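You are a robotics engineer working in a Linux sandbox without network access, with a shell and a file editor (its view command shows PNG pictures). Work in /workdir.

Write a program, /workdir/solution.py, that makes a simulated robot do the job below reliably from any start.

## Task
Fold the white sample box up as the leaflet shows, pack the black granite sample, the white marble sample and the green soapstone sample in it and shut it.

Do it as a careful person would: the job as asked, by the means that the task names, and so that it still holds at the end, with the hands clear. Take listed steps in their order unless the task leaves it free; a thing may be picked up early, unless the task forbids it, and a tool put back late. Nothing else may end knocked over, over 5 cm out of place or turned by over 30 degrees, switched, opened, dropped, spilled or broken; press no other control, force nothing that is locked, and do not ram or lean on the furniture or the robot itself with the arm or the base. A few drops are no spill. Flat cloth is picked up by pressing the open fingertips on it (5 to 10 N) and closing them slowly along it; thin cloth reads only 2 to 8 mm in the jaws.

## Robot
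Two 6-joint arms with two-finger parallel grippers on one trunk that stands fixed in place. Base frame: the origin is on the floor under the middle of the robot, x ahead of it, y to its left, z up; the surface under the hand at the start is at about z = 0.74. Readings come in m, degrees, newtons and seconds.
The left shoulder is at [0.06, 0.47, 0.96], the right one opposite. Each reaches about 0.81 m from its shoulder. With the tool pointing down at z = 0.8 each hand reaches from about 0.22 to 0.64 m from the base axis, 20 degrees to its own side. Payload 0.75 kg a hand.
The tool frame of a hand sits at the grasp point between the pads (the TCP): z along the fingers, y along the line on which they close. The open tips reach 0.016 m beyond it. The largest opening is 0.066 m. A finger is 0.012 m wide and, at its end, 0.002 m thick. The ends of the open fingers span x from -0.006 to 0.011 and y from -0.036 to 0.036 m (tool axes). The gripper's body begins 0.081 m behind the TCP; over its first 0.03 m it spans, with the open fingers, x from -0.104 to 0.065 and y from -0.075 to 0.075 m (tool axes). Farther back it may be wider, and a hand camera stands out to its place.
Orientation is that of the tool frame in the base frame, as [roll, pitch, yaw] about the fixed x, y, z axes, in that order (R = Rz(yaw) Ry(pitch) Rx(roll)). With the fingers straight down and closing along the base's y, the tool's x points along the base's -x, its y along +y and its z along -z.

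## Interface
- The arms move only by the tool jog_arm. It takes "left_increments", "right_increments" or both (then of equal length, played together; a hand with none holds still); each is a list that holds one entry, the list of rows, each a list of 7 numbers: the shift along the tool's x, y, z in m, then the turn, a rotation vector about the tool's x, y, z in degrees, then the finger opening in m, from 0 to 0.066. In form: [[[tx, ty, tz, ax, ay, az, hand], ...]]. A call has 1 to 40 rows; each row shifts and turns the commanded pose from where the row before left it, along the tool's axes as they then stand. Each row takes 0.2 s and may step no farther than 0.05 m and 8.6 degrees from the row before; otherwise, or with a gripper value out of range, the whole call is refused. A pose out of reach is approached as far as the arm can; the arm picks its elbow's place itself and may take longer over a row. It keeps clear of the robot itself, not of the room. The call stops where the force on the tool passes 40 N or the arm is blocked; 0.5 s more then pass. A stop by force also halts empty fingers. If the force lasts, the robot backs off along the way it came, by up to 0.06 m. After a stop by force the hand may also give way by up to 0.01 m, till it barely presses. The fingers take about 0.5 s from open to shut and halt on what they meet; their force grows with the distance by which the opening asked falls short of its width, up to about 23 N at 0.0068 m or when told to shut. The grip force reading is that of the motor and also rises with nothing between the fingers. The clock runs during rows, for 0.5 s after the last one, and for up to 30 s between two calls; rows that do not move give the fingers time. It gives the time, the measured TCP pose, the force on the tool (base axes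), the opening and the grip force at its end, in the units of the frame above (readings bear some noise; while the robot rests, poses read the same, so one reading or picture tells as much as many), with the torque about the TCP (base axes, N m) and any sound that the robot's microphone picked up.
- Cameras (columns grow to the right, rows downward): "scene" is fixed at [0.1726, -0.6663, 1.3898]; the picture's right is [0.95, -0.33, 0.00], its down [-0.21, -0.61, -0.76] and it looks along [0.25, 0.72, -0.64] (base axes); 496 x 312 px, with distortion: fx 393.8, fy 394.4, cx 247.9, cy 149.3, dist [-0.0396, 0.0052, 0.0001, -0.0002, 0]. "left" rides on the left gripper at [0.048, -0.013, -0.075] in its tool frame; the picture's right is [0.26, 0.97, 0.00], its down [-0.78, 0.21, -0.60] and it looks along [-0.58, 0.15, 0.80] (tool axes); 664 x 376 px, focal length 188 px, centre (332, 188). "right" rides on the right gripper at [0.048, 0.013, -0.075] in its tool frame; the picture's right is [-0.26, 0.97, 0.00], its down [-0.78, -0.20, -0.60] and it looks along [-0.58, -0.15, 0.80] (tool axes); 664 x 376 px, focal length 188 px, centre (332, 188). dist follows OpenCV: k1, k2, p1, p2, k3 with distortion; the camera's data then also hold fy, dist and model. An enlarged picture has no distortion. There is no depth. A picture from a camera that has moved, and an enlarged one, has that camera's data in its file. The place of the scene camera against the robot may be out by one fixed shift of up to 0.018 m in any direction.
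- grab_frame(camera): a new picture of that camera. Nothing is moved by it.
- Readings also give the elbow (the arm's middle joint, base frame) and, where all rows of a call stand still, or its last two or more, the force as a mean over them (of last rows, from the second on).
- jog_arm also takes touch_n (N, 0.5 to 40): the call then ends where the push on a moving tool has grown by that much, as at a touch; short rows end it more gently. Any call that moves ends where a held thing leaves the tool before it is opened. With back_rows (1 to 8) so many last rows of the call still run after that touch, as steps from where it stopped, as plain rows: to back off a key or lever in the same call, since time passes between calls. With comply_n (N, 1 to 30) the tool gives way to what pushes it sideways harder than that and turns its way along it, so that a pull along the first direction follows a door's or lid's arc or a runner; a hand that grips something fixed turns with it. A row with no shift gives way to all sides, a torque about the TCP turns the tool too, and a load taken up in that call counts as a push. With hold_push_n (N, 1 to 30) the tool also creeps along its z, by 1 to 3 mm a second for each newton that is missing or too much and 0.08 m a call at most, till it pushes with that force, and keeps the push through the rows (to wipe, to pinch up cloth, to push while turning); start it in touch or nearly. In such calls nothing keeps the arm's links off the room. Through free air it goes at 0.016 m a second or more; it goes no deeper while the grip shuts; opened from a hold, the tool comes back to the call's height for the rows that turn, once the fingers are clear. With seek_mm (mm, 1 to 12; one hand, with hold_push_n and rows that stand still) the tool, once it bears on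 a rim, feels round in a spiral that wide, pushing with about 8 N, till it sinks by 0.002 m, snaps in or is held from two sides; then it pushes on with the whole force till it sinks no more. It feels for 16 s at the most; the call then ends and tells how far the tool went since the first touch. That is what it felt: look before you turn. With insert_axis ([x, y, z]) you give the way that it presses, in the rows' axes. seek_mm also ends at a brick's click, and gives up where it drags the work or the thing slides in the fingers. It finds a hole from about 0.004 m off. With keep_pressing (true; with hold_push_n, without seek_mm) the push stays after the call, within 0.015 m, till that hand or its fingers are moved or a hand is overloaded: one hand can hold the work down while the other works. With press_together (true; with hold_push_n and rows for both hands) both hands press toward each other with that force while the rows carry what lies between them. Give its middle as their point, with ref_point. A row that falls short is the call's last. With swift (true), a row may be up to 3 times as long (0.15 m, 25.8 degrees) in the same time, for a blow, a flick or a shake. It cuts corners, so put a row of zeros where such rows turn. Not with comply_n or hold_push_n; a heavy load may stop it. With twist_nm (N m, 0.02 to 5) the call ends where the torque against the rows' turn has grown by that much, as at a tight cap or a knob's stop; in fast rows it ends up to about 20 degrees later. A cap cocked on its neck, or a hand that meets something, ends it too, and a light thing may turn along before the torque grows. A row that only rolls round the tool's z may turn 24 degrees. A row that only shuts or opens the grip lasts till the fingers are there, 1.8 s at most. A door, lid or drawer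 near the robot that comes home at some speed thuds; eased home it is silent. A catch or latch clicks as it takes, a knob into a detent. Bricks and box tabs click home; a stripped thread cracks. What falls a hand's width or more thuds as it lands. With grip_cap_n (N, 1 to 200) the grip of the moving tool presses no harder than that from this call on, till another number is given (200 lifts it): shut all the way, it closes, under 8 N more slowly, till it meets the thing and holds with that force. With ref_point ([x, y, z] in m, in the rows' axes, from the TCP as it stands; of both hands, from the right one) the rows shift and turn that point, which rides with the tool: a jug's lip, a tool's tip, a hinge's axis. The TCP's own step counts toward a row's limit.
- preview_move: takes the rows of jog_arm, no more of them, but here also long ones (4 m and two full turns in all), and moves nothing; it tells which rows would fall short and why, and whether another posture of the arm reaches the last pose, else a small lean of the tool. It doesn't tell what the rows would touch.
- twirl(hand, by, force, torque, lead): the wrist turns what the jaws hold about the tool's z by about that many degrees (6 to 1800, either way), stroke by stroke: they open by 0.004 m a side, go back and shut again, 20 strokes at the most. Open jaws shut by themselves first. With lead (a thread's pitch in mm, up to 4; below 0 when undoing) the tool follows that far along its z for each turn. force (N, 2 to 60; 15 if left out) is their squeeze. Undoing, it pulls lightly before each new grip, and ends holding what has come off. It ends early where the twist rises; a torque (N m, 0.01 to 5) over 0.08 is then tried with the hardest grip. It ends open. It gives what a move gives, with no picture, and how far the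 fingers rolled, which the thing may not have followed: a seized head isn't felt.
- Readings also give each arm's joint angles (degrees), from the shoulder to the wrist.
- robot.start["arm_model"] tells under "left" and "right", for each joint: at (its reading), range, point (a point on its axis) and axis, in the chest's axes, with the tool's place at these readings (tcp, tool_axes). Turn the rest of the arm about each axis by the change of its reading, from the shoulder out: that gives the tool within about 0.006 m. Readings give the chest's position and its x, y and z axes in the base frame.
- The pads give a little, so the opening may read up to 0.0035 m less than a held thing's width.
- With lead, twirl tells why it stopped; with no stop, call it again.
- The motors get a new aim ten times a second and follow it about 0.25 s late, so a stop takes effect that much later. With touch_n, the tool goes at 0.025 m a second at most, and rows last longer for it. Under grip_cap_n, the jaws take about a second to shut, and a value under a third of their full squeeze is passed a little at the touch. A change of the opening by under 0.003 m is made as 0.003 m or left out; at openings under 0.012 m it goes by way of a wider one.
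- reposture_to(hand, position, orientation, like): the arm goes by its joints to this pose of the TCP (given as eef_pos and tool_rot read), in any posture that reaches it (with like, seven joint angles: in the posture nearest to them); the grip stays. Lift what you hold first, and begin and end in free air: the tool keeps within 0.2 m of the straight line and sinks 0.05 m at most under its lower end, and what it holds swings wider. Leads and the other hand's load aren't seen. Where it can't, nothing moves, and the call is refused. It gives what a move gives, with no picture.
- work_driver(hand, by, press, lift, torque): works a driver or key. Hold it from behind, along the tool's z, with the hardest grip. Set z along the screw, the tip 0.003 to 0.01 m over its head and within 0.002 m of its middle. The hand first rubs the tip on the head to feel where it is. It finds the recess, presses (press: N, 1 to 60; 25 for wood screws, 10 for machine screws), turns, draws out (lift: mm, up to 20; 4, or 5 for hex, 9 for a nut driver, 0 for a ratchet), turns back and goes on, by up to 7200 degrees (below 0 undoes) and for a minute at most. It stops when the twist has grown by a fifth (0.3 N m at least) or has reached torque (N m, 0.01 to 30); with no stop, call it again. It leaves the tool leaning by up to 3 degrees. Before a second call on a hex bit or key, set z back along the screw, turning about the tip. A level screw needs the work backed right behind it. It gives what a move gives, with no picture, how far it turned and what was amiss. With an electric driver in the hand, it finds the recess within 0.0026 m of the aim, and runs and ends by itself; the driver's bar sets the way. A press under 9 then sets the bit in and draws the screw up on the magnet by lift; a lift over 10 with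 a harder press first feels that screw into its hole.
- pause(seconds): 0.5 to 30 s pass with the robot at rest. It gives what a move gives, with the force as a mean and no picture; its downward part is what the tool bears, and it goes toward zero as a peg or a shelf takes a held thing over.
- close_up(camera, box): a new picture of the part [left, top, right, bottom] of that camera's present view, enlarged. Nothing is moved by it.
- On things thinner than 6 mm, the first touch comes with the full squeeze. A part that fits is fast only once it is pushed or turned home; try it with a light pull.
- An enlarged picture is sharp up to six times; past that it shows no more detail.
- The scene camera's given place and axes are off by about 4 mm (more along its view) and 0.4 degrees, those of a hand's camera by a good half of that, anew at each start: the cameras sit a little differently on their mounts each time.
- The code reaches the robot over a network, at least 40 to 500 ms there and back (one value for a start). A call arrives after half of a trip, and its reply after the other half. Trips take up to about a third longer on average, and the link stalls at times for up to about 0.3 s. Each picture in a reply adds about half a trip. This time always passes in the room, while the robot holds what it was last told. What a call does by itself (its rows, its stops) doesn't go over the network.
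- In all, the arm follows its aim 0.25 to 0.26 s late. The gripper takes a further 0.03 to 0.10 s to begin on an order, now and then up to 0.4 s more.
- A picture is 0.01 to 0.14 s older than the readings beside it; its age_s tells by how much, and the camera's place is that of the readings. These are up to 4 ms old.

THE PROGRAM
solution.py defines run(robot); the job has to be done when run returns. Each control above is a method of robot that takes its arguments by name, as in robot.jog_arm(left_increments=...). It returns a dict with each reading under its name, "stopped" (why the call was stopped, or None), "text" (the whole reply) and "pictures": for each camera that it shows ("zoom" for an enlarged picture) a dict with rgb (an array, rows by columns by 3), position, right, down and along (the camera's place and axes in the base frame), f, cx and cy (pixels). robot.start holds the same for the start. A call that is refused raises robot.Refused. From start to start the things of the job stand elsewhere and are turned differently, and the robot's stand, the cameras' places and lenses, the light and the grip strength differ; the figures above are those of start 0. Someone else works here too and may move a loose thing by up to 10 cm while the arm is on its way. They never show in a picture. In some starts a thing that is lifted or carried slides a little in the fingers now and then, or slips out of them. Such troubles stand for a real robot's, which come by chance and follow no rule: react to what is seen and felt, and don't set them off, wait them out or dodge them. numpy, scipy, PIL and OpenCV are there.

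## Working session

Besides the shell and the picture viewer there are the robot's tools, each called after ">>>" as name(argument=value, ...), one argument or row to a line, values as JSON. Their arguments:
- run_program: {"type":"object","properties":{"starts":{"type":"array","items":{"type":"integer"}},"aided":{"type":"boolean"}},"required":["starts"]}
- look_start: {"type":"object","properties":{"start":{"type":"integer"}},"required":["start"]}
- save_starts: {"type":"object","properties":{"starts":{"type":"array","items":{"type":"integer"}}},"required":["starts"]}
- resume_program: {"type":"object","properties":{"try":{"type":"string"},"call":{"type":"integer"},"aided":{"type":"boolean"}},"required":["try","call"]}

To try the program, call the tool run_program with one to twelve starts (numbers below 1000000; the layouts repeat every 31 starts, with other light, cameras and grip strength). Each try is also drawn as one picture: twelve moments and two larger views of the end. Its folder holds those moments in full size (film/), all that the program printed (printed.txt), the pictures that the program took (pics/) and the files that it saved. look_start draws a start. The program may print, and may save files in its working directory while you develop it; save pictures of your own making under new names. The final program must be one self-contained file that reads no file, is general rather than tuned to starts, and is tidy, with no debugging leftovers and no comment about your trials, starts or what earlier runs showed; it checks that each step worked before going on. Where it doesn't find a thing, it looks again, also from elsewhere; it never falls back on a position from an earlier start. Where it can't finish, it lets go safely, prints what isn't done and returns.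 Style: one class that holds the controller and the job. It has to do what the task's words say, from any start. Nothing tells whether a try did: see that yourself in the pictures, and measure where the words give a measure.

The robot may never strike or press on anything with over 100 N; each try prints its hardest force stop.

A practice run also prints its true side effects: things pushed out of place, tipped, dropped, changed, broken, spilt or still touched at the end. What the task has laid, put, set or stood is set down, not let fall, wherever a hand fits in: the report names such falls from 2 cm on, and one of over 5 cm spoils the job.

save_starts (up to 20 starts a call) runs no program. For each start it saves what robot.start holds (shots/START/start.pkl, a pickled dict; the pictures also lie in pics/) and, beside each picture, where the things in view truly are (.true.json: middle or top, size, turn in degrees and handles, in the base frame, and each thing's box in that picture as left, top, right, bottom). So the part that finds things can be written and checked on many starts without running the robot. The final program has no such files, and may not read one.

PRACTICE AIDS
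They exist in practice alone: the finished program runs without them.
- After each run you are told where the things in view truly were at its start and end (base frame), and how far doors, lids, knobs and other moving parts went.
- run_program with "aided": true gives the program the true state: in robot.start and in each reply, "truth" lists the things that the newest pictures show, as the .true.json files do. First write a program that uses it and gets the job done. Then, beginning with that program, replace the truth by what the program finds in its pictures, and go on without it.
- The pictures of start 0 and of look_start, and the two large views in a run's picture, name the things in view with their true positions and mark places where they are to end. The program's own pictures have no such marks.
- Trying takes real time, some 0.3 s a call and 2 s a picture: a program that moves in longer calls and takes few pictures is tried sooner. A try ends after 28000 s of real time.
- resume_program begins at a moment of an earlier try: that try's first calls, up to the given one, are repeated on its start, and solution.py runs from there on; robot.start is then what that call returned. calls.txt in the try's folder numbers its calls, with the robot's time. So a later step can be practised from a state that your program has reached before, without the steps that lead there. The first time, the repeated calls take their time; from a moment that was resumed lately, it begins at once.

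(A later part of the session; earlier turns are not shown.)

>>> run_program(
  starts=[248,249,252,254,256,258,259,261,262,264],
  aided=false,
)

```text
start 248: the program ran to its end; ended at 1173 s after 460 calls; force stops 2, the hardest at 40 N; side effects: none; picture: runs/072_start248/film.png
truly, at the start (base frame, m): white sample box middle [0.371, 0.058, 0.741], turned -141.0 degrees; black granite sample middle [0.372, 0.325, 0.749], turned -87.0 degrees; white sample box inside top [0.372, 0.057, 0.743], turned -141.0 degrees; white marble sample middle [0.488, 0.417, 0.749], turned -115.0 degrees; green soapstone sample middle [0.522, -0.314, 0.749], turned -177.0 degrees; white sample box right back ear middle [0.326, -0.099, 0.741], turned to 0.0 degrees (shut 90.0, open 0.0); white sample box right lid wing middle [0.392, -0.164, 0.741], turned to 0.0 degrees (shut 90.0, open 0.0); white sample box right side middle [0.267, -0.026, 0.741], turned to 0.0 degrees (shut 90.0, open 0.0); white sample box back wall middle [0.431, -0.015, 0.741], turned to -0.0 degrees (shut 90.0, open 0.0); white sample box lid middle [0.487, -0.084, 0.741], turned to -0.0 degrees (shut 90.0, open 0.0); white sample box left front ear middle [0.414, 0.218, 0.741], turned to -0.0 degrees (shut 90.0, open 0.0); white sample box right front ear middle [0.206, 0.049, 0.741], turned to -0.0 degrees (shut 90.0, open 0.0); white sample box lid flap middle [0.54, -0.15, 0.741], turned to 0.0 degrees (shut 90.0, open 0.0); white sample box left side middle [0.475, 0.143, 0.741], turned to 0.0 degrees (shut 90.0, open 0.0); white sample box front wall middle [0.312, 0.132, 0.741], turned to -0.0 degrees (shut 90.0, open 0.0); white sample box inner wall middle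 [0.279, 0.171, 0.741], turned to 0.0 degrees (shut 90.0, open 0.0)
truly, at the end (base frame, m): white sample box inside top [0.406, 0.05, 0.743], turned -180.0 degrees; white sample box wall top middle [0.406, 0.12, 0.787], turned to 89.0 degrees (shut 90.0, open 0.0); white sample box front wall middle [0.406, 0.124, 0.764], turned to 89.3 degrees (shut 90.0, open 0.0); white sample box inner wall middle [0.406, 0.117, 0.765], turned to 90.1 degrees (shut 90.0, open 0.0); white sample box lid flap middle [0.406, 0.112, 0.765], turned to 85.8 degrees (shut 90.0, open 0.0); white sample box right side middle [0.295, 0.052, 0.764], turned to 89.5 degrees (shut 90.0, open 0.0); white sample box lid middle [0.406, 0.045, 0.785], turned to 93.8 degrees (shut 90.0, open 0.0); white sample box back wall middle [0.406, -0.021, 0.764], turned to 87.3 degrees (shut 90.0, open 0.0); white sample box left side middle [0.518, 0.052, 0.764], turned to 89.5 degrees (shut 90.0, open 0.0)
truly, parts that move: white sample box right back ear turns from 90 (shut) to 0 (open) degrees: 0 at the start, -25.9 to 172 on the way, 94.1 at the end; white sample box right lid wing turns from 90 (shut) to 0 (open) degrees: 0 at the start, 0 to 172 on the way, 100.2 at the end; white sample box right side turns from 90 (shut) to 0 (open) degrees: 0 at the start, 0 to 144.9 on the way, 89.5 at the end; white sample box back wall turns from 90 (shut) to 0 (open) degrees: -0 at the start, -0.2 to 90.7 on the way, 87.3 at the end; white sample box lid turns from 90 (shut) to 0 (open) degrees: -0 at the start, -1.5 to 93.8 on the way, 93.8 at the end; white sample box left front ear turns from 90 (shut) to 0 (open) degrees: -0 at the start, -78.5 to 161.5 on the way, 89.6 at the end; white sample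 box right front ear turns from 90 (shut) to 0 (open) degrees: -0 at the start, -25.9 to 167.5 on the way, 89.6 at the end; white sample box lid flap turns from 90 (shut) to 0 (open) degrees: 0 at the start, 0 to 123.4 on the way, 85.8 at the end
The box is folded, packed and shut.

start 249: the program ran to its end; ended at 1091 s after 465 calls; force stops 1, the hardest at 40 N; side effects: none; picture: runs/072_start249/film.png
truly, at the start (base frame, m): white sample box middle [0.433, 0.06, 0.741], turned 143.0 degrees; black granite sample middle [0.353, 0.415, 0.749], turned -112.0 degrees; white sample box inside top [0.431, 0.058, 0.743], turned 143.0 degrees; white marble sample middle [0.517, 0.37, 0.749], turned -106.0 degrees; green soapstone sample middle [0.342, -0.325, 0.749], turned -62.0 degrees; white sample box right front ear middle [0.384, 0.218, 0.741], turned to -0.0 degrees (shut 90.0, open 0.0); white sample box right lid wing middle [0.221, -0.014, 0.741], turned to 0.0 degrees (shut 90.0, open 0.0); white sample box lid middle [0.322, -0.086, 0.741], turned to -0.0 degrees (shut 90.0, open 0.0); white sample box right side middle [0.326, 0.141, 0.741], turned to 0.0 degrees (shut 90.0, open 0.0); white sample box back wall middle [0.375, -0.016, 0.741], turned to -0.0 degrees (shut 90.0, open 0.0); white sample box right back ear middle [0.269, 0.066, 0.741], turned to 0.0 degrees (shut 90.0, open 0.0); white sample box lid flap middle [0.27, -0.154, 0.741], turned to 0.0 degrees (shut 90.0, open 0.0); white sample box front wall middle [0.49, 0.135, 0.741], turned to -0.0 degrees (shut 90.0, open 0.0); white sample box wall top middle [0.505, 0.155, 0.741], turned to -0.0 degrees (shut 90.0, open 0.0); white sample box inner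 wall middle [0.521, 0.175, 0.741], turned to 0.0 degrees (shut 90.0, open 0.0); white sample box left lid wing middle [0.418, -0.164, 0.741], turned to 0.0 degrees (shut 90.0, open 0.0)
truly, at the end (base frame, m): white sample box inside top [0.403, 0.053, 0.743], turned -173.0 degrees; white sample box wall top middle [0.394, 0.123, 0.787], turned to 89.3 degrees (shut 90.0, open 0.0); white sample box front wall middle [0.393, 0.126, 0.764], turned to 89.3 degrees (shut 90.0, open 0.0); white sample box lid flap middle [0.395, 0.114, 0.764], turned to 85.4 degrees (shut 90.0, open 0.0); white sample box lid middle [0.403, 0.048, 0.785], turned to 94.2 degrees (shut 90.0, open 0.0); white sample box right side middle [0.292, 0.04, 0.764], turned to 89.6 degrees (shut 90.0, open 0.0); white sample box right lid wing middle [0.3, 0.037, 0.768], turned to 100.0 degrees (shut 90.0, open 0.0); white sample box back wall middle [0.411, -0.018, 0.764], turned to 87.4 degrees (shut 90.0, open 0.0); white sample box left side middle [0.513, 0.069, 0.764], turned to 89.6 degrees (shut 90.0, open 0.0)
truly, parts that move: white sample box right front ear turns from 90 (shut) to 0 (open) degrees: -0 at the start, -39.7 to 161.8 on the way, 89.6 at the end; white sample box right lid wing turns from 90 (shut) to 0 (open) degrees: 0 at the start, 0 to 172 on the way, 100 at the end; white sample box lid turns from 90 (shut) to 0 (open) degrees: -0 at the start, -1.6 to 94.3 on the way, 94.2 at the end; white sample box right side turns from 90 (shut) to 0 (open) degrees: 0 at the start, 0 to 148.6 on the way, 89.6 at the end; white sample box back wall turns from 90 (shut) to 0 (open) degrees: -0 at the start, -0.3 to 90.7 on the way, 87.4 at the end; white sample box right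 back ear turns from 90 (shut) to 0 (open) degrees: 0 at the start, -40.1 to 172 on the way, 89.4 at the end; white sample box lid flap turns from 90 (shut) to 0 (open) degrees: 0 at the start, 0 to 130.2 on the way, 85.4 at the end; white sample box front wall turns from 90 (shut) to 0 (open) degrees: -0 at the start, -0.1 to 92 on the way, 89.3 at the end
The box is folded, packed and shut.

start 252: the program ran to its end; ended at 1214 s after 515 calls; force stops 2, the hardest at 40 N; side effects: none; picture: runs/072_start252/film.png
truly, at the start (base frame, m): white sample box middle [0.307, 0.164, 0.741], turned 171.0 degrees; black granite sample middle [0.288, 0.415, 0.749], turned 166.0 degrees; white sample box inside top [0.307, 0.163, 0.743], turned 171.0 degrees; white marble sample middle [0.405, 0.419, 0.749], turned -120.0 degrees; green soapstone sample middle [0.328, -0.227, 0.749], turned 1.0 degrees; white sample box lid middle [0.28, -0.017, 0.741], turned to -0.0 degrees (shut 90.0, open 0.0); white sample box back wall middle [0.293, 0.071, 0.741], turned to -0.0 degrees (shut 90.0, open 0.0); white sample box lid flap middle [0.267, -0.101, 0.741], turned to 0.0 degrees (shut 90.0, open 0.0); white sample box left lid wing middle [0.402, -0.038, 0.741], turned to 0.0 degrees (shut 90.0, open 0.0); white sample box left back ear middle [0.426, 0.052, 0.741], turned to 0.0 degrees (shut 90.0, open 0.0); white sample box left side middle [0.44, 0.144, 0.741], turned to 0.0 degrees (shut 90.0, open 0.0); white sample box right side middle [0.175, 0.184, 0.741], turned to 0.0 degrees (shut 90.0, open 0.0); white sample box front wall middle [0.322, 0.257, 0.741], turned to -0.0 degrees (shut 90.0, open 0.0); white sample box inner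 wall middle [0.329, 0.308, 0.741], turned to 0.0 degrees (shut 90.0, open 0.0); white sample box wall top middle [0.325, 0.283, 0.741], turned to -0.0 degrees (shut 90.0, open 0.0); white sample box left front ear middle [0.454, 0.24, 0.741], turned to -0.0 degrees (shut 90.0, open 0.0)
truly, at the end (base frame, m): white sample box inside top [0.331, 0.143, 0.743], turned -160.0 degrees; white sample box wall top middle [0.307, 0.209, 0.787], turned to 90.1 degrees (shut 90.0, open 0.0); white sample box front wall middle [0.306, 0.212, 0.764], turned to 89.3 degrees (shut 90.0, open 0.0); white sample box inner wall middle [0.309, 0.206, 0.764], turned to 89.0 degrees (shut 90.0, open 0.0); white sample box lid middle [0.333, 0.138, 0.786], turned to 93.4 degrees (shut 90.0, open 0.0); white sample box left side middle [0.436, 0.183, 0.764], turned to 89.3 degrees (shut 90.0, open 0.0); white sample box right lid wing middle [0.234, 0.105, 0.769], turned to 98.8 degrees (shut 90.0, open 0.0); white sample box right side middle [0.226, 0.106, 0.764], turned to 89.3 degrees (shut 90.0, open 0.0); white sample box back wall middle [0.356, 0.077, 0.764], turned to 87.3 degrees (shut 90.0, open 0.0); leaflet middle [0.637, 0.222, 0.873], turned -82.0 degrees
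truly, parts that move: white sample box lid turns from 90 (shut) to 0 (open) degrees: -0 at the start, -1.4 to 93.4 on the way, 93.4 at the end; white sample box back wall turns from 90 (shut) to 0 (open) degrees: -0 at the start, -0.6 to 90.6 on the way, 87.3 at the end; white sample box lid flap turns from 90 (shut) to 0 (open) degrees: 0 at the start, 0 to 119.4 on the way, 86.2 at the end; white sample box left lid wing turns from 90 (shut) to 0 (open) degrees: 0 at the start, 0 to 172 on the way, 99 at the end; white sample box left back ear turns from 90 (shut) to 0 (open) degrees: 0 at the start, -77.6 to 172 on the way, 89.3 at the end; white sample box left side turns from 90 (shut) to 0 (open) degrees: 0 at the start, 0 to 160.6 on the way, 89.3 at the end; white sample box right side turns from 90 (shut) to 0 (open) degrees: 0 at the start, 0 to 153 on the way, 89.3 at the end; white sample box front wall turns from 90 (shut) to 0 (open) degrees: -0 at the start, -0.1 to 90.8 on the way, 89.3 at the end
The box is folded, packed and shut.

start 254: the program ran to its end; ended at 984 s after 414 calls; force stops 1, the hardest at 40 N; side effects: none; picture: runs/072_start254/film.png
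truly, at the start (base frame, m): white sample box middle [0.402, 0.101, 0.741], turned -162.0 degrees; black granite sample middle [0.353, 0.374, 0.749], turned -170.0 degrees; white sample box inside top [0.403, 0.099, 0.743], turned -162.0 degrees; white marble sample middle [0.506, 0.325, 0.749], turned 17.0 degrees; green soapstone sample middle [0.302, -0.411, 0.749], turned -154.0 degrees; white sample box right back ear middle [0.305, -0.03, 0.741], turned to 0.0 degrees (shut 90.0, open 0.0); white sample box right lid wing middle [0.344, -0.115, 0.741], turned to 0.0 degrees (shut 90.0, open 0.0); white sample box back wall middle [0.432, 0.012, 0.741], turned to -0.0 degrees (shut 90.0, open 0.0); white sample box lid middle [0.46, -0.073, 0.741], turned to -0.0 degrees (shut 90.0, open 0.0); white sample box right side middle [0.275, 0.058, 0.741], turned to 0.0 degrees (shut 90.0, open 0.0); white sample box lid flap middle [0.487, -0.153, 0.741], turned to 0.0 degrees (shut 90.0, open 0.0); white sample box wall top middle [0.364, 0.215, 0.741], turned to -0.0 degrees (shut 90.0, open 0.0); white sample box inner wall middle [0.356, 0.239, 0.741], turned to 0.0 degrees (shut 90.0, open 0.0); white sample box front wall middle [0.373, 0.19, 0.741], turned to -0.0 degrees (shut 90.0, open 0.0); white sample box right front ear middle [0.245, 0.15, 0.741], turned to -0.0 degrees (shut 90.0, open 0.0); white sample box left front ear middle [0.499, 0.235, 0.741], turned to -0.0 degrees (shut 90.0, open 0.0)
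truly, at the end (base frame, m): white sample box inside top [0.415, 0.055, 0.743], turned 178.0 degrees; white sample box wall top middle [0.417, 0.125, 0.787], turned to 89.2 degrees (shut 90.0, open 0.0); white sample box front wall middle [0.418, 0.128, 0.764], turned to 89.3 degrees (shut 90.0, open 0.0); white sample box inner wall middle [0.417, 0.121, 0.765], turned to 89.9 degrees (shut 90.0, open 0.0); white sample box lid flap middle [0.417, 0.117, 0.762], turned to 85.2 degrees (shut 90.0, open 0.0); white sample box right side middle [0.304, 0.06, 0.764], turned to 89.6 degrees (shut 90.0, open 0.0); white sample box lid middle [0.415, 0.05, 0.783], turned to 94.6 degrees (shut 90.0, open 0.0); white sample box back wall middle [0.413, -0.016, 0.764], turned to 88.3 degrees (shut 90.0, open 0.0); white sample box left side middle [0.527, 0.053, 0.764], turned to 89.6 degrees (shut 90.0, open 0.0)
truly, parts that move: white sample box right back ear turns from 90 (shut) to 0 (open) degrees: 0 at the start, -71.1 to 172 on the way, 89.4 at the end; white sample box right lid wing turns from 90 (shut) to 0 (open) degrees: 0 at the start, 0 to 168.2 on the way, 96.1 at the end; white sample box back wall turns from 90 (shut) to 0 (open) degrees: -0 at the start, -0.3 to 90.7 on the way, 88.3 at the end; white sample box lid turns from 90 (shut) to 0 (open) degrees: -0 at the start, -1.6 to 94.6 on the way, 94.6 at the end; white sample box right side turns from 90 (shut) to 0 (open) degrees: 0 at the start, 0 to 157.7 on the way, 89.6 at the end; white sample box lid flap turns from 90 (shut) to 0 (open) degrees: 0 at the start, 0 to 123.8 on the way, 85.2 at the end; white sample box wall top turns from 90 (shut) to 0 (open) degrees: -0 at the start, -0 to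 96.7 on the way, 89.2 at the end; white sample box inner wall turns from 90 (shut) to 0 (open) degrees: 0 at the start, 0 to 110.4 on the way, 89.9 at the end
The box is folded, packed and shut.

start 256: the program ran to its end; ended at 1302 s after 558 calls; force stops 0; side effects: none; picture: runs/072_start256/film.png
truly, at the start (base frame, m): white sample box middle [0.346, 0.047, 0.741], turned -168.0 degrees; black granite sample middle [0.344, 0.432, 0.749], turned 77.0 degrees; white sample box inside top [0.346, 0.045, 0.743], turned -168.0 degrees; white marble sample middle [0.45, 0.277, 0.749], turned 104.0 degrees; green soapstone sample middle [0.393, -0.403, 0.749], turned 17.0 degrees; white sample box inner wall middle [0.315, 0.189, 0.741], turned to 0.0 degrees (shut 90.0, open 0.0); white sample box wall top middle [0.32, 0.164, 0.741], turned to -0.0 degrees (shut 90.0, open 0.0); white sample box front wall middle [0.326, 0.139, 0.741], turned to -0.0 degrees (shut 90.0, open 0.0); white sample box left front ear middle [0.456, 0.17, 0.741], turned to -0.0 degrees (shut 90.0, open 0.0); white sample box left side middle [0.477, 0.075, 0.741], turned to 0.0 degrees (shut 90.0, open 0.0); white sample box right front ear middle [0.194, 0.113, 0.741], turned to -0.0 degrees (shut 90.0, open 0.0); white sample box right back ear middle [0.234, -0.073, 0.741], turned to 0.0 degrees (shut 90.0, open 0.0); white sample box back wall middle [0.365, -0.045, 0.741], turned to -0.0 degrees (shut 90.0, open 0.0); white sample box right lid wing middle [0.263, -0.161, 0.741], turned to 0.0 degrees (shut 90.0, open 0.0); white sample box right side middle [0.214, 0.019, 0.741], turned to 0.0 degrees (shut 90.0, open 0.0); white sample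 box lid middle [0.384, -0.132, 0.741], turned to -0.0 degrees (shut 90.0, open 0.0)
truly, at the end (base frame, m): white sample box inside top [0.461, 0.05, 0.743], turned -175.0 degrees; white sample box wall top middle [0.455, 0.12, 0.787], turned to 89.9 degrees (shut 90.0, open 0.0); white sample box front wall middle [0.455, 0.123, 0.764], turned to 89.3 degrees (shut 90.0, open 0.0); white sample box lid flap middle [0.456, 0.111, 0.769], turned to 87.2 degrees (shut 90.0, open 0.0); white sample box right lid wing middle [0.357, 0.039, 0.77], turned to 99.4 degrees (shut 90.0, open 0.0); white sample box right side middle [0.349, 0.042, 0.764], turned to 89.4 degrees (shut 90.0, open 0.0); white sample box lid middle [0.461, 0.044, 0.787], turned to 92.2 degrees (shut 90.0, open 0.0); white sample box right back ear middle [0.38, -0.024, 0.764], turned to 90.2 degrees (shut 90.0, open 0.0); white sample box back wall middle [0.467, -0.021, 0.764], turned to 87.3 degrees (shut 90.0, open 0.0); white sample box left side middle [0.572, 0.06, 0.764], turned to 89.3 degrees (shut 90.0, open 0.0)
truly, parts that move: white sample box inner wall turns from 90 (shut) to 0 (open) degrees: 0 at the start, 0 to 109.7 on the way, 89.2 at the end; white sample box wall top turns from 90 (shut) to 0 (open) degrees: -0 at the start, -0 to 97.2 on the way, 89.9 at the end; white sample box front wall turns from 90 (shut) to 0 (open) degrees: -0 at the start, -0.1 to 91.2 on the way, 89.3 at the end; white sample box left front ear turns from 90 (shut) to 0 (open) degrees: -0 at the start, -77.1 to 162.4 on the way, 89.6 at the end; white sample box left side turns from 90 (shut) to 0 (open) degrees: 0 at the start, 0 to 160.4 on the way, 89.3 at the end; white sample box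 right front ear turns from 90 (shut) to 0 (open) degrees: -0 at the start, -78.3 to 172 on the way, 89.6 at the end; white sample box right back ear turns from 90 (shut) to 0 (open) degrees: 0 at the start, -78.2 to 172 on the way, 90.2 at the end; white sample box back wall turns from 90 (shut) to 0 (open) degrees: -0 at the start, -0.4 to 90.7 on the way, 87.3 at the end
The box is folded, packed and shut.

start 258: the program ran to its end; ended at 1154 s after 445 calls; force stops 1, the hardest at 41 N; side effects: none; picture: runs/072_start258/film.png
truly, at the start (base frame, m): white sample box middle [0.314, 0.192, 0.741], turned -156.0 degrees; black granite sample middle [0.49, 0.372, 0.749], turned -78.0 degrees; white sample box inside top [0.315, 0.19, 0.743], turned -156.0 degrees; white marble sample middle [0.284, 0.488, 0.749], turned 171.0 degrees; green soapstone sample middle [0.428, -0.228, 0.749], turned -144.0 degrees; white sample box right back ear middle [0.231, 0.051, 0.741], turned to 0.0 degrees (shut 90.0, open 0.0); white sample box right lid wing middle [0.278, -0.029, 0.741], turned to 0.0 degrees (shut 90.0, open 0.0); white sample box back wall middle [0.353, 0.106, 0.741], turned to -0.0 degrees (shut 90.0, open 0.0); white sample box lid middle [0.39, 0.025, 0.741], turned to -0.0 degrees (shut 90.0, open 0.0); white sample box right side middle [0.192, 0.136, 0.741], turned to 0.0 degrees (shut 90.0, open 0.0); white sample box lid flap middle [0.425, -0.052, 0.741], turned to 0.0 degrees (shut 90.0, open 0.0); white sample box left lid wing middle [0.504, 0.074, 0.741], turned to 0.0 degrees (shut 90.0, open 0.0); white sample box left front ear middle [0.396, 0.335, 0.741], turned to -0.0 degrees (shut 90.0,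 open 0.0); white sample box inner wall middle [0.254, 0.324, 0.741], turned to 0.0 degrees (shut 90.0, open 0.0); white sample box front wall middle [0.275, 0.277, 0.741], turned to -0.0 degrees (shut 90.0, open 0.0); white sample box wall top middle [0.264, 0.301, 0.741], turned to -0.0 degrees (shut 90.0, open 0.0)
truly, at the end (base frame, m): white sample box inside top [0.345, 0.099, 0.743], turned -159.0 degrees; white sample box wall top middle [0.32, 0.165, 0.787], turned to 88.5 degrees (shut 90.0, open 0.0); white sample box front wall middle [0.319, 0.168, 0.764], turned to 89.3 degrees (shut 90.0, open 0.0); white sample box inner wall middle [0.321, 0.161, 0.765], turned to 90.6 degrees (shut 90.0, open 0.0); white sample box lid flap middle [0.323, 0.158, 0.762], turned to 86.8 degrees (shut 90.0, open 0.0); white sample box lid middle [0.347, 0.096, 0.783], turned to 93.3 degrees (shut 90.0, open 0.0); white sample box left side middle [0.449, 0.141, 0.764], turned to 90.0 degrees (shut 90.0, open 0.0); white sample box right side middle [0.24, 0.061, 0.764], turned to 89.5 degrees (shut 90.0, open 0.0); white sample box back wall middle [0.37, 0.034, 0.764], turned to 89.6 degrees (shut 90.0, open 0.0); leaflet middle [0.715, 0.193, 0.873], turned -105.0 degrees
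truly, parts that move: white sample box right back ear turns from 90 (shut) to 0 (open) degrees: 0 at the start, -42.1 to 172 on the way, 89.5 at the end; white sample box right lid wing turns from 90 (shut) to 0 (open) degrees: 0 at the start, 0 to 172 on the way, 100.1 at the end; white sample box back wall turns from 90 (shut) to 0 (open) degrees: -0 at the start, -0.3 to 90.7 on the way, 89.6 at the end; white sample box lid turns from 90 (shut) to 0 (open) degrees: -0 at the start, -1.7 to 93.3 on the way, 93.3 at the end; white sample box right side turns from 90 (shut) to 0 (open) degrees: 0 at the start, 0 to 149.6 on the way, 89.5 at the end; white sample box lid flap turns from 90 (shut) to 0 (open) degrees: 0 at the start, 0 to 132 on the way, 86.8 at the end; white sample box left lid wing turns from 90 (shut) to 0 (open) degrees: 0 at the start, 0 to 172 on the way, 100 at the end; white sample box left front ear turns from 90 (shut) to 0 (open) degrees: -0 at the start, -78.9 to 157.7 on the way, 89.6 at the end
The box is folded, packed and shut.

start 259: the program ran to its end; ended at 1195 s after 496 calls; force stops 1, the hardest at 40 N; side effects: none; picture: runs/072_start259/film.png
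truly, at the start (base frame, m): white sample box middle [0.38, -0.009, 0.741], turned -174.0 degrees; black granite sample middle [0.425, 0.262, 0.749], turned -35.0 degrees; white sample box inside top [0.38, -0.01, 0.743], turned -174.0 degrees; white marble sample middle [0.408, 0.409, 0.749], turned 128.0 degrees; green soapstone sample middle [0.557, -0.36, 0.749], turned -45.0 degrees; white sample box back wall middle [0.391, -0.102, 0.741], turned to -0.0 degrees (shut 90.0, open 0.0); white sample box right back ear middle [0.258, -0.117, 0.741], turned to 0.0 degrees (shut 90.0, open 0.0); white sample box lid middle [0.401, -0.191, 0.741], turned to 0.0 degrees (shut 90.0, open 0.0); white sample box right lid wing middle [0.278, -0.207, 0.741], turned to 0.0 degrees (shut 90.0, open 0.0); white sample box inner wall middle [0.364, 0.136, 0.741], turned to 0.0 degrees (shut 90.0, open 0.0); white sample box wall top middle [0.367, 0.111, 0.741], turned to -0.0 degrees (shut 90.0, open 0.0); white sample box right side middle [0.247, -0.024, 0.741], turned to 0.0 degrees (shut 90.0, open 0.0); white sample box front wall middle [0.37, 0.085, 0.741], turned to -0.0 degrees (shut 90.0, open 0.0); white sample box lid flap middle [0.41, -0.275, 0.741], turned to 0.0 degrees (shut 90.0, open 0.0); white sample box left front ear middle [0.502, 0.103, 0.741], turned to -0.0 degrees (shut 90.0, open 0.0); white sample box left back ear middle [0.524, -0.087, 0.741], turned to 0.0 degrees (shut 90.0, open 0.0)
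truly, at the end (base frame, m): white sample box inside top [0.403, 0.047, 0.743], turned 179.0 degrees; white sample box wall top middle [0.404, 0.117, 0.787], turned to 90.3 degrees (shut 90.0, open 0.0); white sample box front wall middle [0.404, 0.12, 0.764], turned to 89.3 degrees (shut 90.0, open 0.0); white sample box inner wall middle [0.404, 0.113, 0.764], turned to 88.8 degrees (shut 90.0, open 0.0); white sample box lid flap middle [0.404, 0.109, 0.765], turned to 85.8 degrees (shut 90.0, open 0.0); white sample box right side middle [0.292, 0.05, 0.764], turned to 89.8 degrees (shut 90.0, open 0.0); white sample box right lid wing middle [0.299, 0.045, 0.768], turned to 99.9 degrees (shut 90.0, open 0.0); white sample box lid middle [0.403, 0.041, 0.785], turned to 93.8 degrees (shut 90.0, open 0.0); white sample box back wall middle [0.402, -0.024, 0.764], turned to 87.4 degrees (shut 90.0, open 0.0); white sample box left side middle [0.515, 0.047, 0.764], turned to 89.6 degrees (shut 90.0, open 0.0)
truly, parts that move: white sample box back wall turns from 90 (shut) to 0 (open) degrees: -0 at the start, -0.3 to 90.7 on the way, 87.4 at the end; white sample box right back ear turns from 90 (shut) to 0 (open) degrees: 0 at the start, -78.9 to 172 on the way, 94.2 at the end; white sample box lid turns from 90 (shut) to 0 (open) degrees: 0 at the start, -1.6 to 93.8 on the way, 93.8 at the end; white sample box right lid wing turns from 90 (shut) to 0 (open) degrees: 0 at the start, 0 to 172 on the way, 99.9 at the end; white sample box inner wall turns from 90 (shut) to 0 (open) degrees: 0 at the start, -0.1 to 110.6 on the way, 88.8 at the end; white sample box wall top turns from 90 (shut) to 0 (open) degrees: -0 at the start, -0 to 96.9 on the way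, 90.3 at the end; white sample box right side turns from 90 (shut) to 0 (open) degrees: 0 at the start, 0 to 161.1 on the way, 89.8 at the end; white sample box front wall turns from 90 (shut) to 0 (open) degrees: -0 at the start, -0.1 to 93.1 on the way, 89.3 at the end
The box is folded, packed and shut.

start 261: the program ran to its end; ended at 1114 s after 465 calls; force stops 2, the hardest at 40 N; side effects: none; picture: runs/072_start261/film.png
truly, at the start (base frame, m): white sample box middle [0.452, 0.067, 0.741], turned 159.0 degrees; black granite sample middle [0.349, 0.349, 0.749], turned 32.0 degrees; white sample box inside top [0.451, 0.065, 0.743], turned 159.0 degrees; white marble sample middle [0.495, 0.314, 0.749], turned -8.0 degrees; green soapstone sample middle [0.514, -0.283, 0.749], turned 102.0 degrees; white sample box back wall middle [0.419, -0.021, 0.741], turned to -0.0 degrees (shut 90.0, open 0.0); white sample box lid middle [0.387, -0.105, 0.741], turned to -0.0 degrees (shut 90.0, open 0.0); white sample box right lid wing middle [0.27, -0.063, 0.741], turned to 0.0 degrees (shut 90.0, open 0.0); white sample box right back ear middle [0.294, 0.027, 0.741], turned to 0.0 degrees (shut 90.0, open 0.0); white sample box inner wall middle [0.503, 0.203, 0.741], turned to 0.0 degrees (shut 90.0, open 0.0); white sample box right front ear middle [0.361, 0.205, 0.741], turned to -0.0 degrees (shut 90.0, open 0.0); white sample box wall top middle [0.495, 0.179, 0.741], turned to -0.0 degrees (shut 90.0, open 0.0); white sample box lid flap middle [0.357, -0.184, 0.741], turned to 0.0 degrees (shut 90.0, open 0.0); white sample box front wall middle [0.485, 0.155, 0.741], turned to -0.0 degrees (shut 90.0, open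 0.0); white sample box right side middle [0.327, 0.114, 0.741], turned to 0.0 degrees (shut 90.0, open 0.0); white sample box left lid wing middle [0.502, -0.151, 0.741], turned to 0.0 degrees (shut 90.0, open 0.0)
truly, at the end (base frame, m): white sample box inside top [0.401, 0.05, 0.743], turned -179.0 degrees; white sample box wall top middle [0.401, 0.12, 0.787], turned to 89.8 degrees (shut 90.0, open 0.0); white sample box front wall middle [0.401, 0.123, 0.764], turned to 89.3 degrees (shut 90.0, open 0.0); white sample box inner wall middle [0.401, 0.116, 0.765], turned to 89.3 degrees (shut 90.0, open 0.0); white sample box lid flap middle [0.401, 0.112, 0.764], turned to 85.3 degrees (shut 90.0, open 0.0); white sample box lid middle [0.401, 0.044, 0.785], turned to 94.3 degrees (shut 90.0, open 0.0); white sample box right side middle [0.29, 0.05, 0.764], turned to 89.5 degrees (shut 90.0, open 0.0); white sample box back wall middle [0.402, -0.021, 0.764], turned to 87.4 degrees (shut 90.0, open 0.0); white sample box left side middle [0.513, 0.052, 0.764], turned to 89.5 degrees (shut 90.0, open 0.0)
truly, parts that move: white sample box back wall turns from 90 (shut) to 0 (open) degrees: -0 at the start, -0.1 to 90.7 on the way, 87.4 at the end; white sample box lid turns from 90 (shut) to 0 (open) degrees: -0 at the start, -1.7 to 94.3 on the way, 94.3 at the end; white sample box right lid wing turns from 90 (shut) to 0 (open) degrees: 0 at the start, 0 to 172 on the way, 99.7 at the end; white sample box right back ear turns from 90 (shut) to 0 (open) degrees: 0 at the start, -47.1 to 172 on the way, 89.4 at the end; white sample box inner wall turns from 90 (shut) to 0 (open) degrees: 0 at the start, 0 to 110.6 on the way, 89.3 at the end; white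 sample box right front ear turns from 90 (shut) to 0 (open) degrees: -0 at the start, -47.2 to 169.6 on the way, 89.6 at the end; white sample box wall top turns from 90 (shut) to 0 (open) degrees: -0 at the start, -0 to 95.7 on the way, 89.8 at the end; white sample box lid flap turns from 90 (shut) to 0 (open) degrees: 0 at the start, 0 to 131.6 on the way, 85.3 at the end
The box is folded, packed and shut.

start 262: the program ran to its end; ended at 1644 s after 627 calls; force stops 3, the hardest at 42 N; side effects: none; picture: runs/072_start262/film.png
truly, at the start (base frame, m): white sample box middle [0.42, 0.112, 0.741], turned 155.0 degrees; black granite sample middle [0.318, 0.325, 0.749], turned -14.0 degrees; white sample box inside top [0.42, 0.111, 0.743], turned 155.0 degrees; white marble sample middle [0.629, 0.296, 0.749], turned 39.0 degrees; green soapstone sample middle [0.403, -0.268, 0.749], turned 126.0 degrees; white sample box right front ear middle [0.34, 0.257, 0.741], turned to -0.0 degrees (shut 90.0, open 0.0); white sample box lid middle [0.342, -0.054, 0.741], turned to -0.0 degrees (shut 90.0, open 0.0); white sample box right lid wing middle [0.229, -0.003, 0.741], turned to 0.0 degrees (shut 90.0, open 0.0); white sample box lid flap middle [0.306, -0.13, 0.741], turned to 0.0 degrees (shut 90.0, open 0.0); white sample box right side middle [0.299, 0.169, 0.741], turned to 0.0 degrees (shut 90.0, open 0.0); white sample box back wall middle [0.38, 0.027, 0.741], turned to -0.0 degrees (shut 90.0, open 0.0); white sample box right back ear middle [0.259, 0.085, 0.741], turned to 0.0 degrees (shut 90.0, open 0.0); white sample box front wall middle [0.461, 0.197, 0.741], turned to -0.0 degrees (shut 90.0, open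 0.0); white sample box wall top middle [0.472, 0.221, 0.741], turned to -0.0 degrees (shut 90.0, open 0.0); white sample box inner wall middle [0.482, 0.244, 0.741], turned to 0.0 degrees (shut 90.0, open 0.0); white sample box left lid wing middle [0.453, -0.109, 0.741], turned to 0.0 degrees (shut 90.0, open 0.0)
truly, at the end (base frame, m): white sample box inside top [0.401, 0.052, 0.743], turned -146.0 degrees; white sample box left front ear middle [0.47, 0.197, 0.764], turned to -68.1 degrees (shut 90.0, open 0.0); white sample box wall top middle [0.362, 0.11, 0.787], turned to 85.2 degrees (shut 90.0, open 0.0); white sample box front wall middle [0.36, 0.113, 0.764], turned to 89.3 degrees (shut 90.0, open 0.0); white sample box lid flap middle [0.366, 0.104, 0.77], turned to 87.5 degrees (shut 90.0, open 0.0); white sample box inner wall middle [0.364, 0.107, 0.765], turned to 93.8 degrees (shut 90.0, open 0.0); white sample box left side middle [0.493, 0.116, 0.764], turned to 89.7 degrees (shut 90.0, open 0.0); white sample box lid middle [0.404, 0.048, 0.787], turned to 92.0 degrees (shut 90.0, open 0.0); white sample box right back ear middle [0.367, -0.051, 0.764], turned to 91.5 degrees (shut 90.0, open 0.0); white sample box right lid wing middle [0.317, -0.008, 0.771], turned to 100.2 degrees (shut 90.0, open 0.0); white sample box right side middle [0.308, -0.009, 0.764], turned to 89.6 degrees (shut 90.0, open 0.0); white sample box back wall middle [0.441, -0.006, 0.764], turned to 87.4 degrees (shut 90.0, open 0.0)
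truly, parts that move: white sample box right front ear turns from 90 (shut) to 0 (open) degrees: -0 at the start, -45.9 to 160.3 on the way, 89.5 at the end; white sample box lid turns from 90 (shut) to 0 (open) degrees: -0 at the start, -1.8 to 92.2 on the way, 92 at the end; white sample box right lid wing turns from 90 (shut) to 0 (open) degrees: 0 at the start, 0 to 172 on the way, 100.2 at the end; white sample box lid flap turns from 90 (shut) to 0 (open) degrees: 0 at the start, 0 to 129.3 on the way, 87.5 at the end; white sample box right side turns from 90 (shut) to 0 (open) degrees: 0 at the start, 0 to 150.4 on the way, 89.6 at the end; white sample box back wall turns from 90 (shut) to 0 (open) degrees: -0 at the start, -0.4 to 90.9 on the way, 87.4 at the end; white sample box right back ear turns from 90 (shut) to 0 (open) degrees: 0 at the start, -45.9 to 172 on the way, 91.5 at the end; white sample box front wall turns from 90 (shut) to 0 (open) degrees: -0 at the start, -0.1 to 90.7 on the way, 89.3 at the end
The box is folded, packed and shut.

start 264: the program ran to its end; ended at 1234 s after 446 calls; force stops 1, the hardest at 40 N; side effects: none; picture: runs/072_start264/film.png
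truly, at the start (base frame, m): white sample box middle [0.394, 0.033, 0.741], turned -159.0 degrees; black granite sample middle [0.345, 0.404, 0.749], turned 104.0 degrees; white sample box inside top [0.394, 0.031, 0.743], turned -159.0 degrees; white marble sample middle [0.469, 0.374, 0.749], turned -72.0 degrees; green soapstone sample middle [0.505, -0.401, 0.749], turned -116.0 degrees; white sample box right side middle [0.268, -0.015, 0.741], turned to 0.0 degrees (shut 90.0, open 0.0); white sample box right back ear middle [0.302, -0.102, 0.741], turned to 0.0 degrees (shut 90.0, open 0.0); white sample box right lid wing middle [0.344, -0.185, 0.741], turned to 0.0 degrees (shut 90.0, open 0.0); white sample box back wall middle [0.427, -0.055, 0.741], turned to -0.0 degrees (shut 90.0, open 0.0); white sample box inner wall middle [0.342, 0.169, 0.741], turned to 0.0 degrees (shut 90.0, open 0.0); white sample box right front ear middle [0.234, 0.076, 0.741], turned to -0.0 degrees (shut 90.0, open 0.0); white sample box wall top middle [0.351, 0.145, 0.741], turned to -0.0 degrees (shut 90.0, open 0.0); white sample box front wall middle [0.36, 0.121, 0.741], turned to -0.0 degrees (shut 90.0, open 0.0); white sample box lid middle [0.459, -0.139, 0.741], turned to -0.0 degrees (shut 90.0, open 0.0); white sample box left front ear middle [0.485, 0.171, 0.741], turned to -0.0 degrees (shut 90.0, open 0.0); white sample box lid flap middle [0.489, -0.218, 0.741], turned to 0.0 degrees (shut 90.0, open 0.0)
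truly, at the end (base frame, m): white sample box inside top [0.411, 0.003, 0.743], turned 179.0 degrees; white sample box wall top middle [0.412, 0.074, 0.786], turned to 91.8 degrees (shut 90.0, open 0.0); white sample box front wall middle [0.412, 0.077, 0.764], turned to 89.4 degrees (shut 90.0, open 0.0); white sample box inner wall middle [0.412, 0.07, 0.764], turned to 87.3 degrees (shut 90.0, open 0.0); white sample box back wall middle [0.41, -0.067, 0.764], turned to 87.5 degrees (shut 90.0, open 0.0); white sample box lid flap middle [0.412, 0.065, 0.762], turned to 84.3 degrees (shut 90.0, open 0.0); white sample box right side middle [0.299, 0.007, 0.764], turned to 89.7 degrees (shut 90.0, open 0.0); white sample box lid middle [0.411, -0.002, 0.783], turned to 95.3 degrees (shut 90.0, open 0.0); white sample box left side middle [0.523, 0.004, 0.764], turned to 89.7 degrees (shut 90.0, open 0.0)
truly, parts that move: white sample box right side turns from 90 (shut) to 0 (open) degrees: 0 at the start, 0 to 152.7 on the way, 89.7 at the end; white sample box right back ear turns from 90 (shut) to 0 (open) degrees: 0 at the start, -56.5 to 172 on the way, 90.1 at the end; white sample box right lid wing turns from 90 (shut) to 0 (open) degrees: 0 at the start, 0 to 172 on the way, 100.1 at the end; white sample box back wall turns from 90 (shut) to 0 (open) degrees: -0 at the start, -0.3 to 90.7 on the way, 87.5 at the end; white sample box inner wall turns from 90 (shut) to 0 (open) degrees: 0 at the start, -0.1 to 109.1 on the way, 87.3 at the end; white sample box right front ear turns from 90 (shut) to 0 (open) degrees: -0 at the start, -56.5 to 172 on the way, 89.6 at the end; white sample box wall top turns from 90 (shut) to 0 (open) degrees: -0 at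 the start, -0.3 to 96.8 on the way, 91.8 at the end; white sample box front wall turns from 90 (shut) to 0 (open) degrees: -0 at the start, -0.1 to 92.4 on the way, 89.4 at the end
The box is folded, packed and shut.
```

View /workdir/runs/072_start262/film.png

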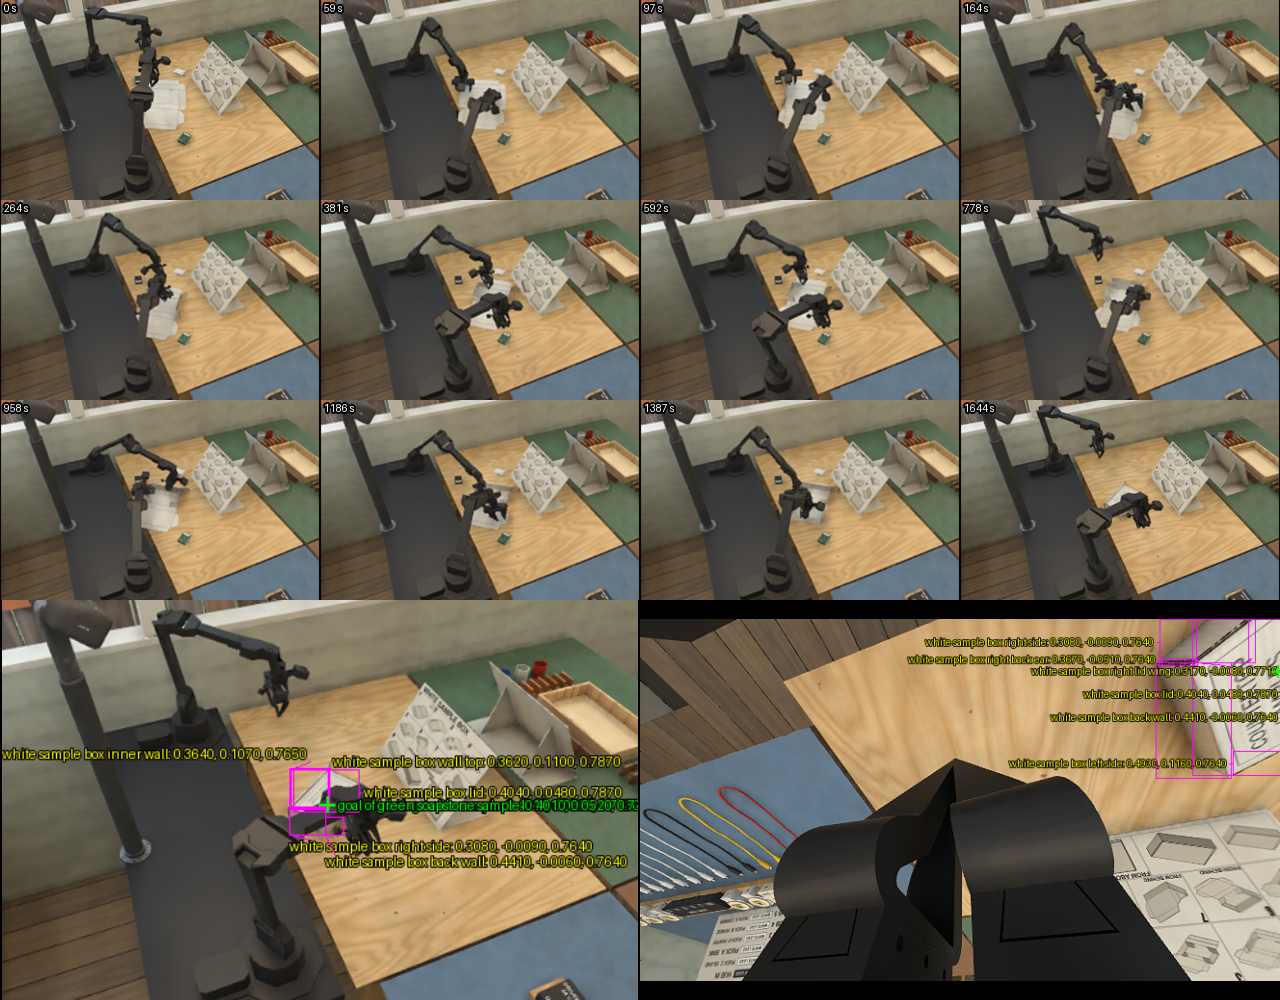

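```bash
cd /workdir; grep -n "def " src/40_fold.py | cut -c1-110; grep -n "FRONT_EARS\|LOCKED" src/*.py | cut -c1-170
```

```text
9:    def crease(self, name, folds=None):
16:    def reach(self, hand, ways):
24:    def among_card(self, room, stroke, far=()):
33:    def rate(self, hand, stroke):
38:    def prospects(self, stroke, shifts, also_here=False):
58:    def supposing(self, folds, build, *arguments):
65:    def station(self, strokes, needed=1):
107:    def shunned(self, places):
112:    def handles(self):
116:    def slide(self, name, place):
120:        def build():
140:    def choose(self, stroke):
182:    def drag(self, place):
215:    def hold_down(self, hand, poses, ramp):
222:    def let_go(self):
231:    def way_up(self, hand, pose, height):
240:    def park(self, hand):
246:    def make_way(self, hand, pose, gap):
252:    def set_up(self, build, settled=False, stone=None):
303:    def straddle(flat, points, rolls, leans, flip, offsets):
315:    def pinch_stroke(self, name):
335:    def pinch(self, name):
340:        def press(path, step, share, gap=None, ramp=1.0):
374:    def hook_stroke(self, name, schedule, alongs):
407:    def edge_height(self, name, folds=None):
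412:    def sweep(first, last, step=15):
417:    def holds_for(name):
426:    def lift_stroke(self, name):
441:    def hook(self, name):
456:    def clamp_stroke(self, name, hand=None):
470:    def clamp(self, name, hand=None):
477:    def tuck_stroke(self, hand):
525:    def tuck(self):
538:        def follow(first, last):
571:    def squeeze(self, hand, astride):
576:        def nudge(pose, gap, up, out=0, **options):
602:    def lid_hand(self):
606:    def press_stroke(self, x):
613:    def reseat(self):
620:    def press_tabs(self, x):
632:    def touch(self, name, folds, point, axes):
648:    def poke_stroke(self, name, schedule, points, axes):
659:    def ear_stroke(self, name):
677:    def poke(self, name):
src/00_head.py:76:FRONT_EARS, BACK_EARS = ("front earR", "front earL"), ("back earL", "back earR")
src/00_head.py:84:LOCKED = {"front": 89.5, "top": 82, "inner": 97, **dict.fromkeys(SIDES + FRONT_EARS, 89.5)}
src/35_look.py:66:        return LOCKED if self.clicks >= 2 else {}
src/40_fold.py:591:            for name, angle in dict(LOCKED, top=75, inner=103).items():
src/60_job.py:100:        self.work(self.preparing(lambda: [self.ear_stroke(name) for name in FRONT_EARS + BACK_EARS]),
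src/60_job.py:101:                  *(self.folding(name, 68, self.poke) for name in FRONT_EARS + BACK_EARS))
```

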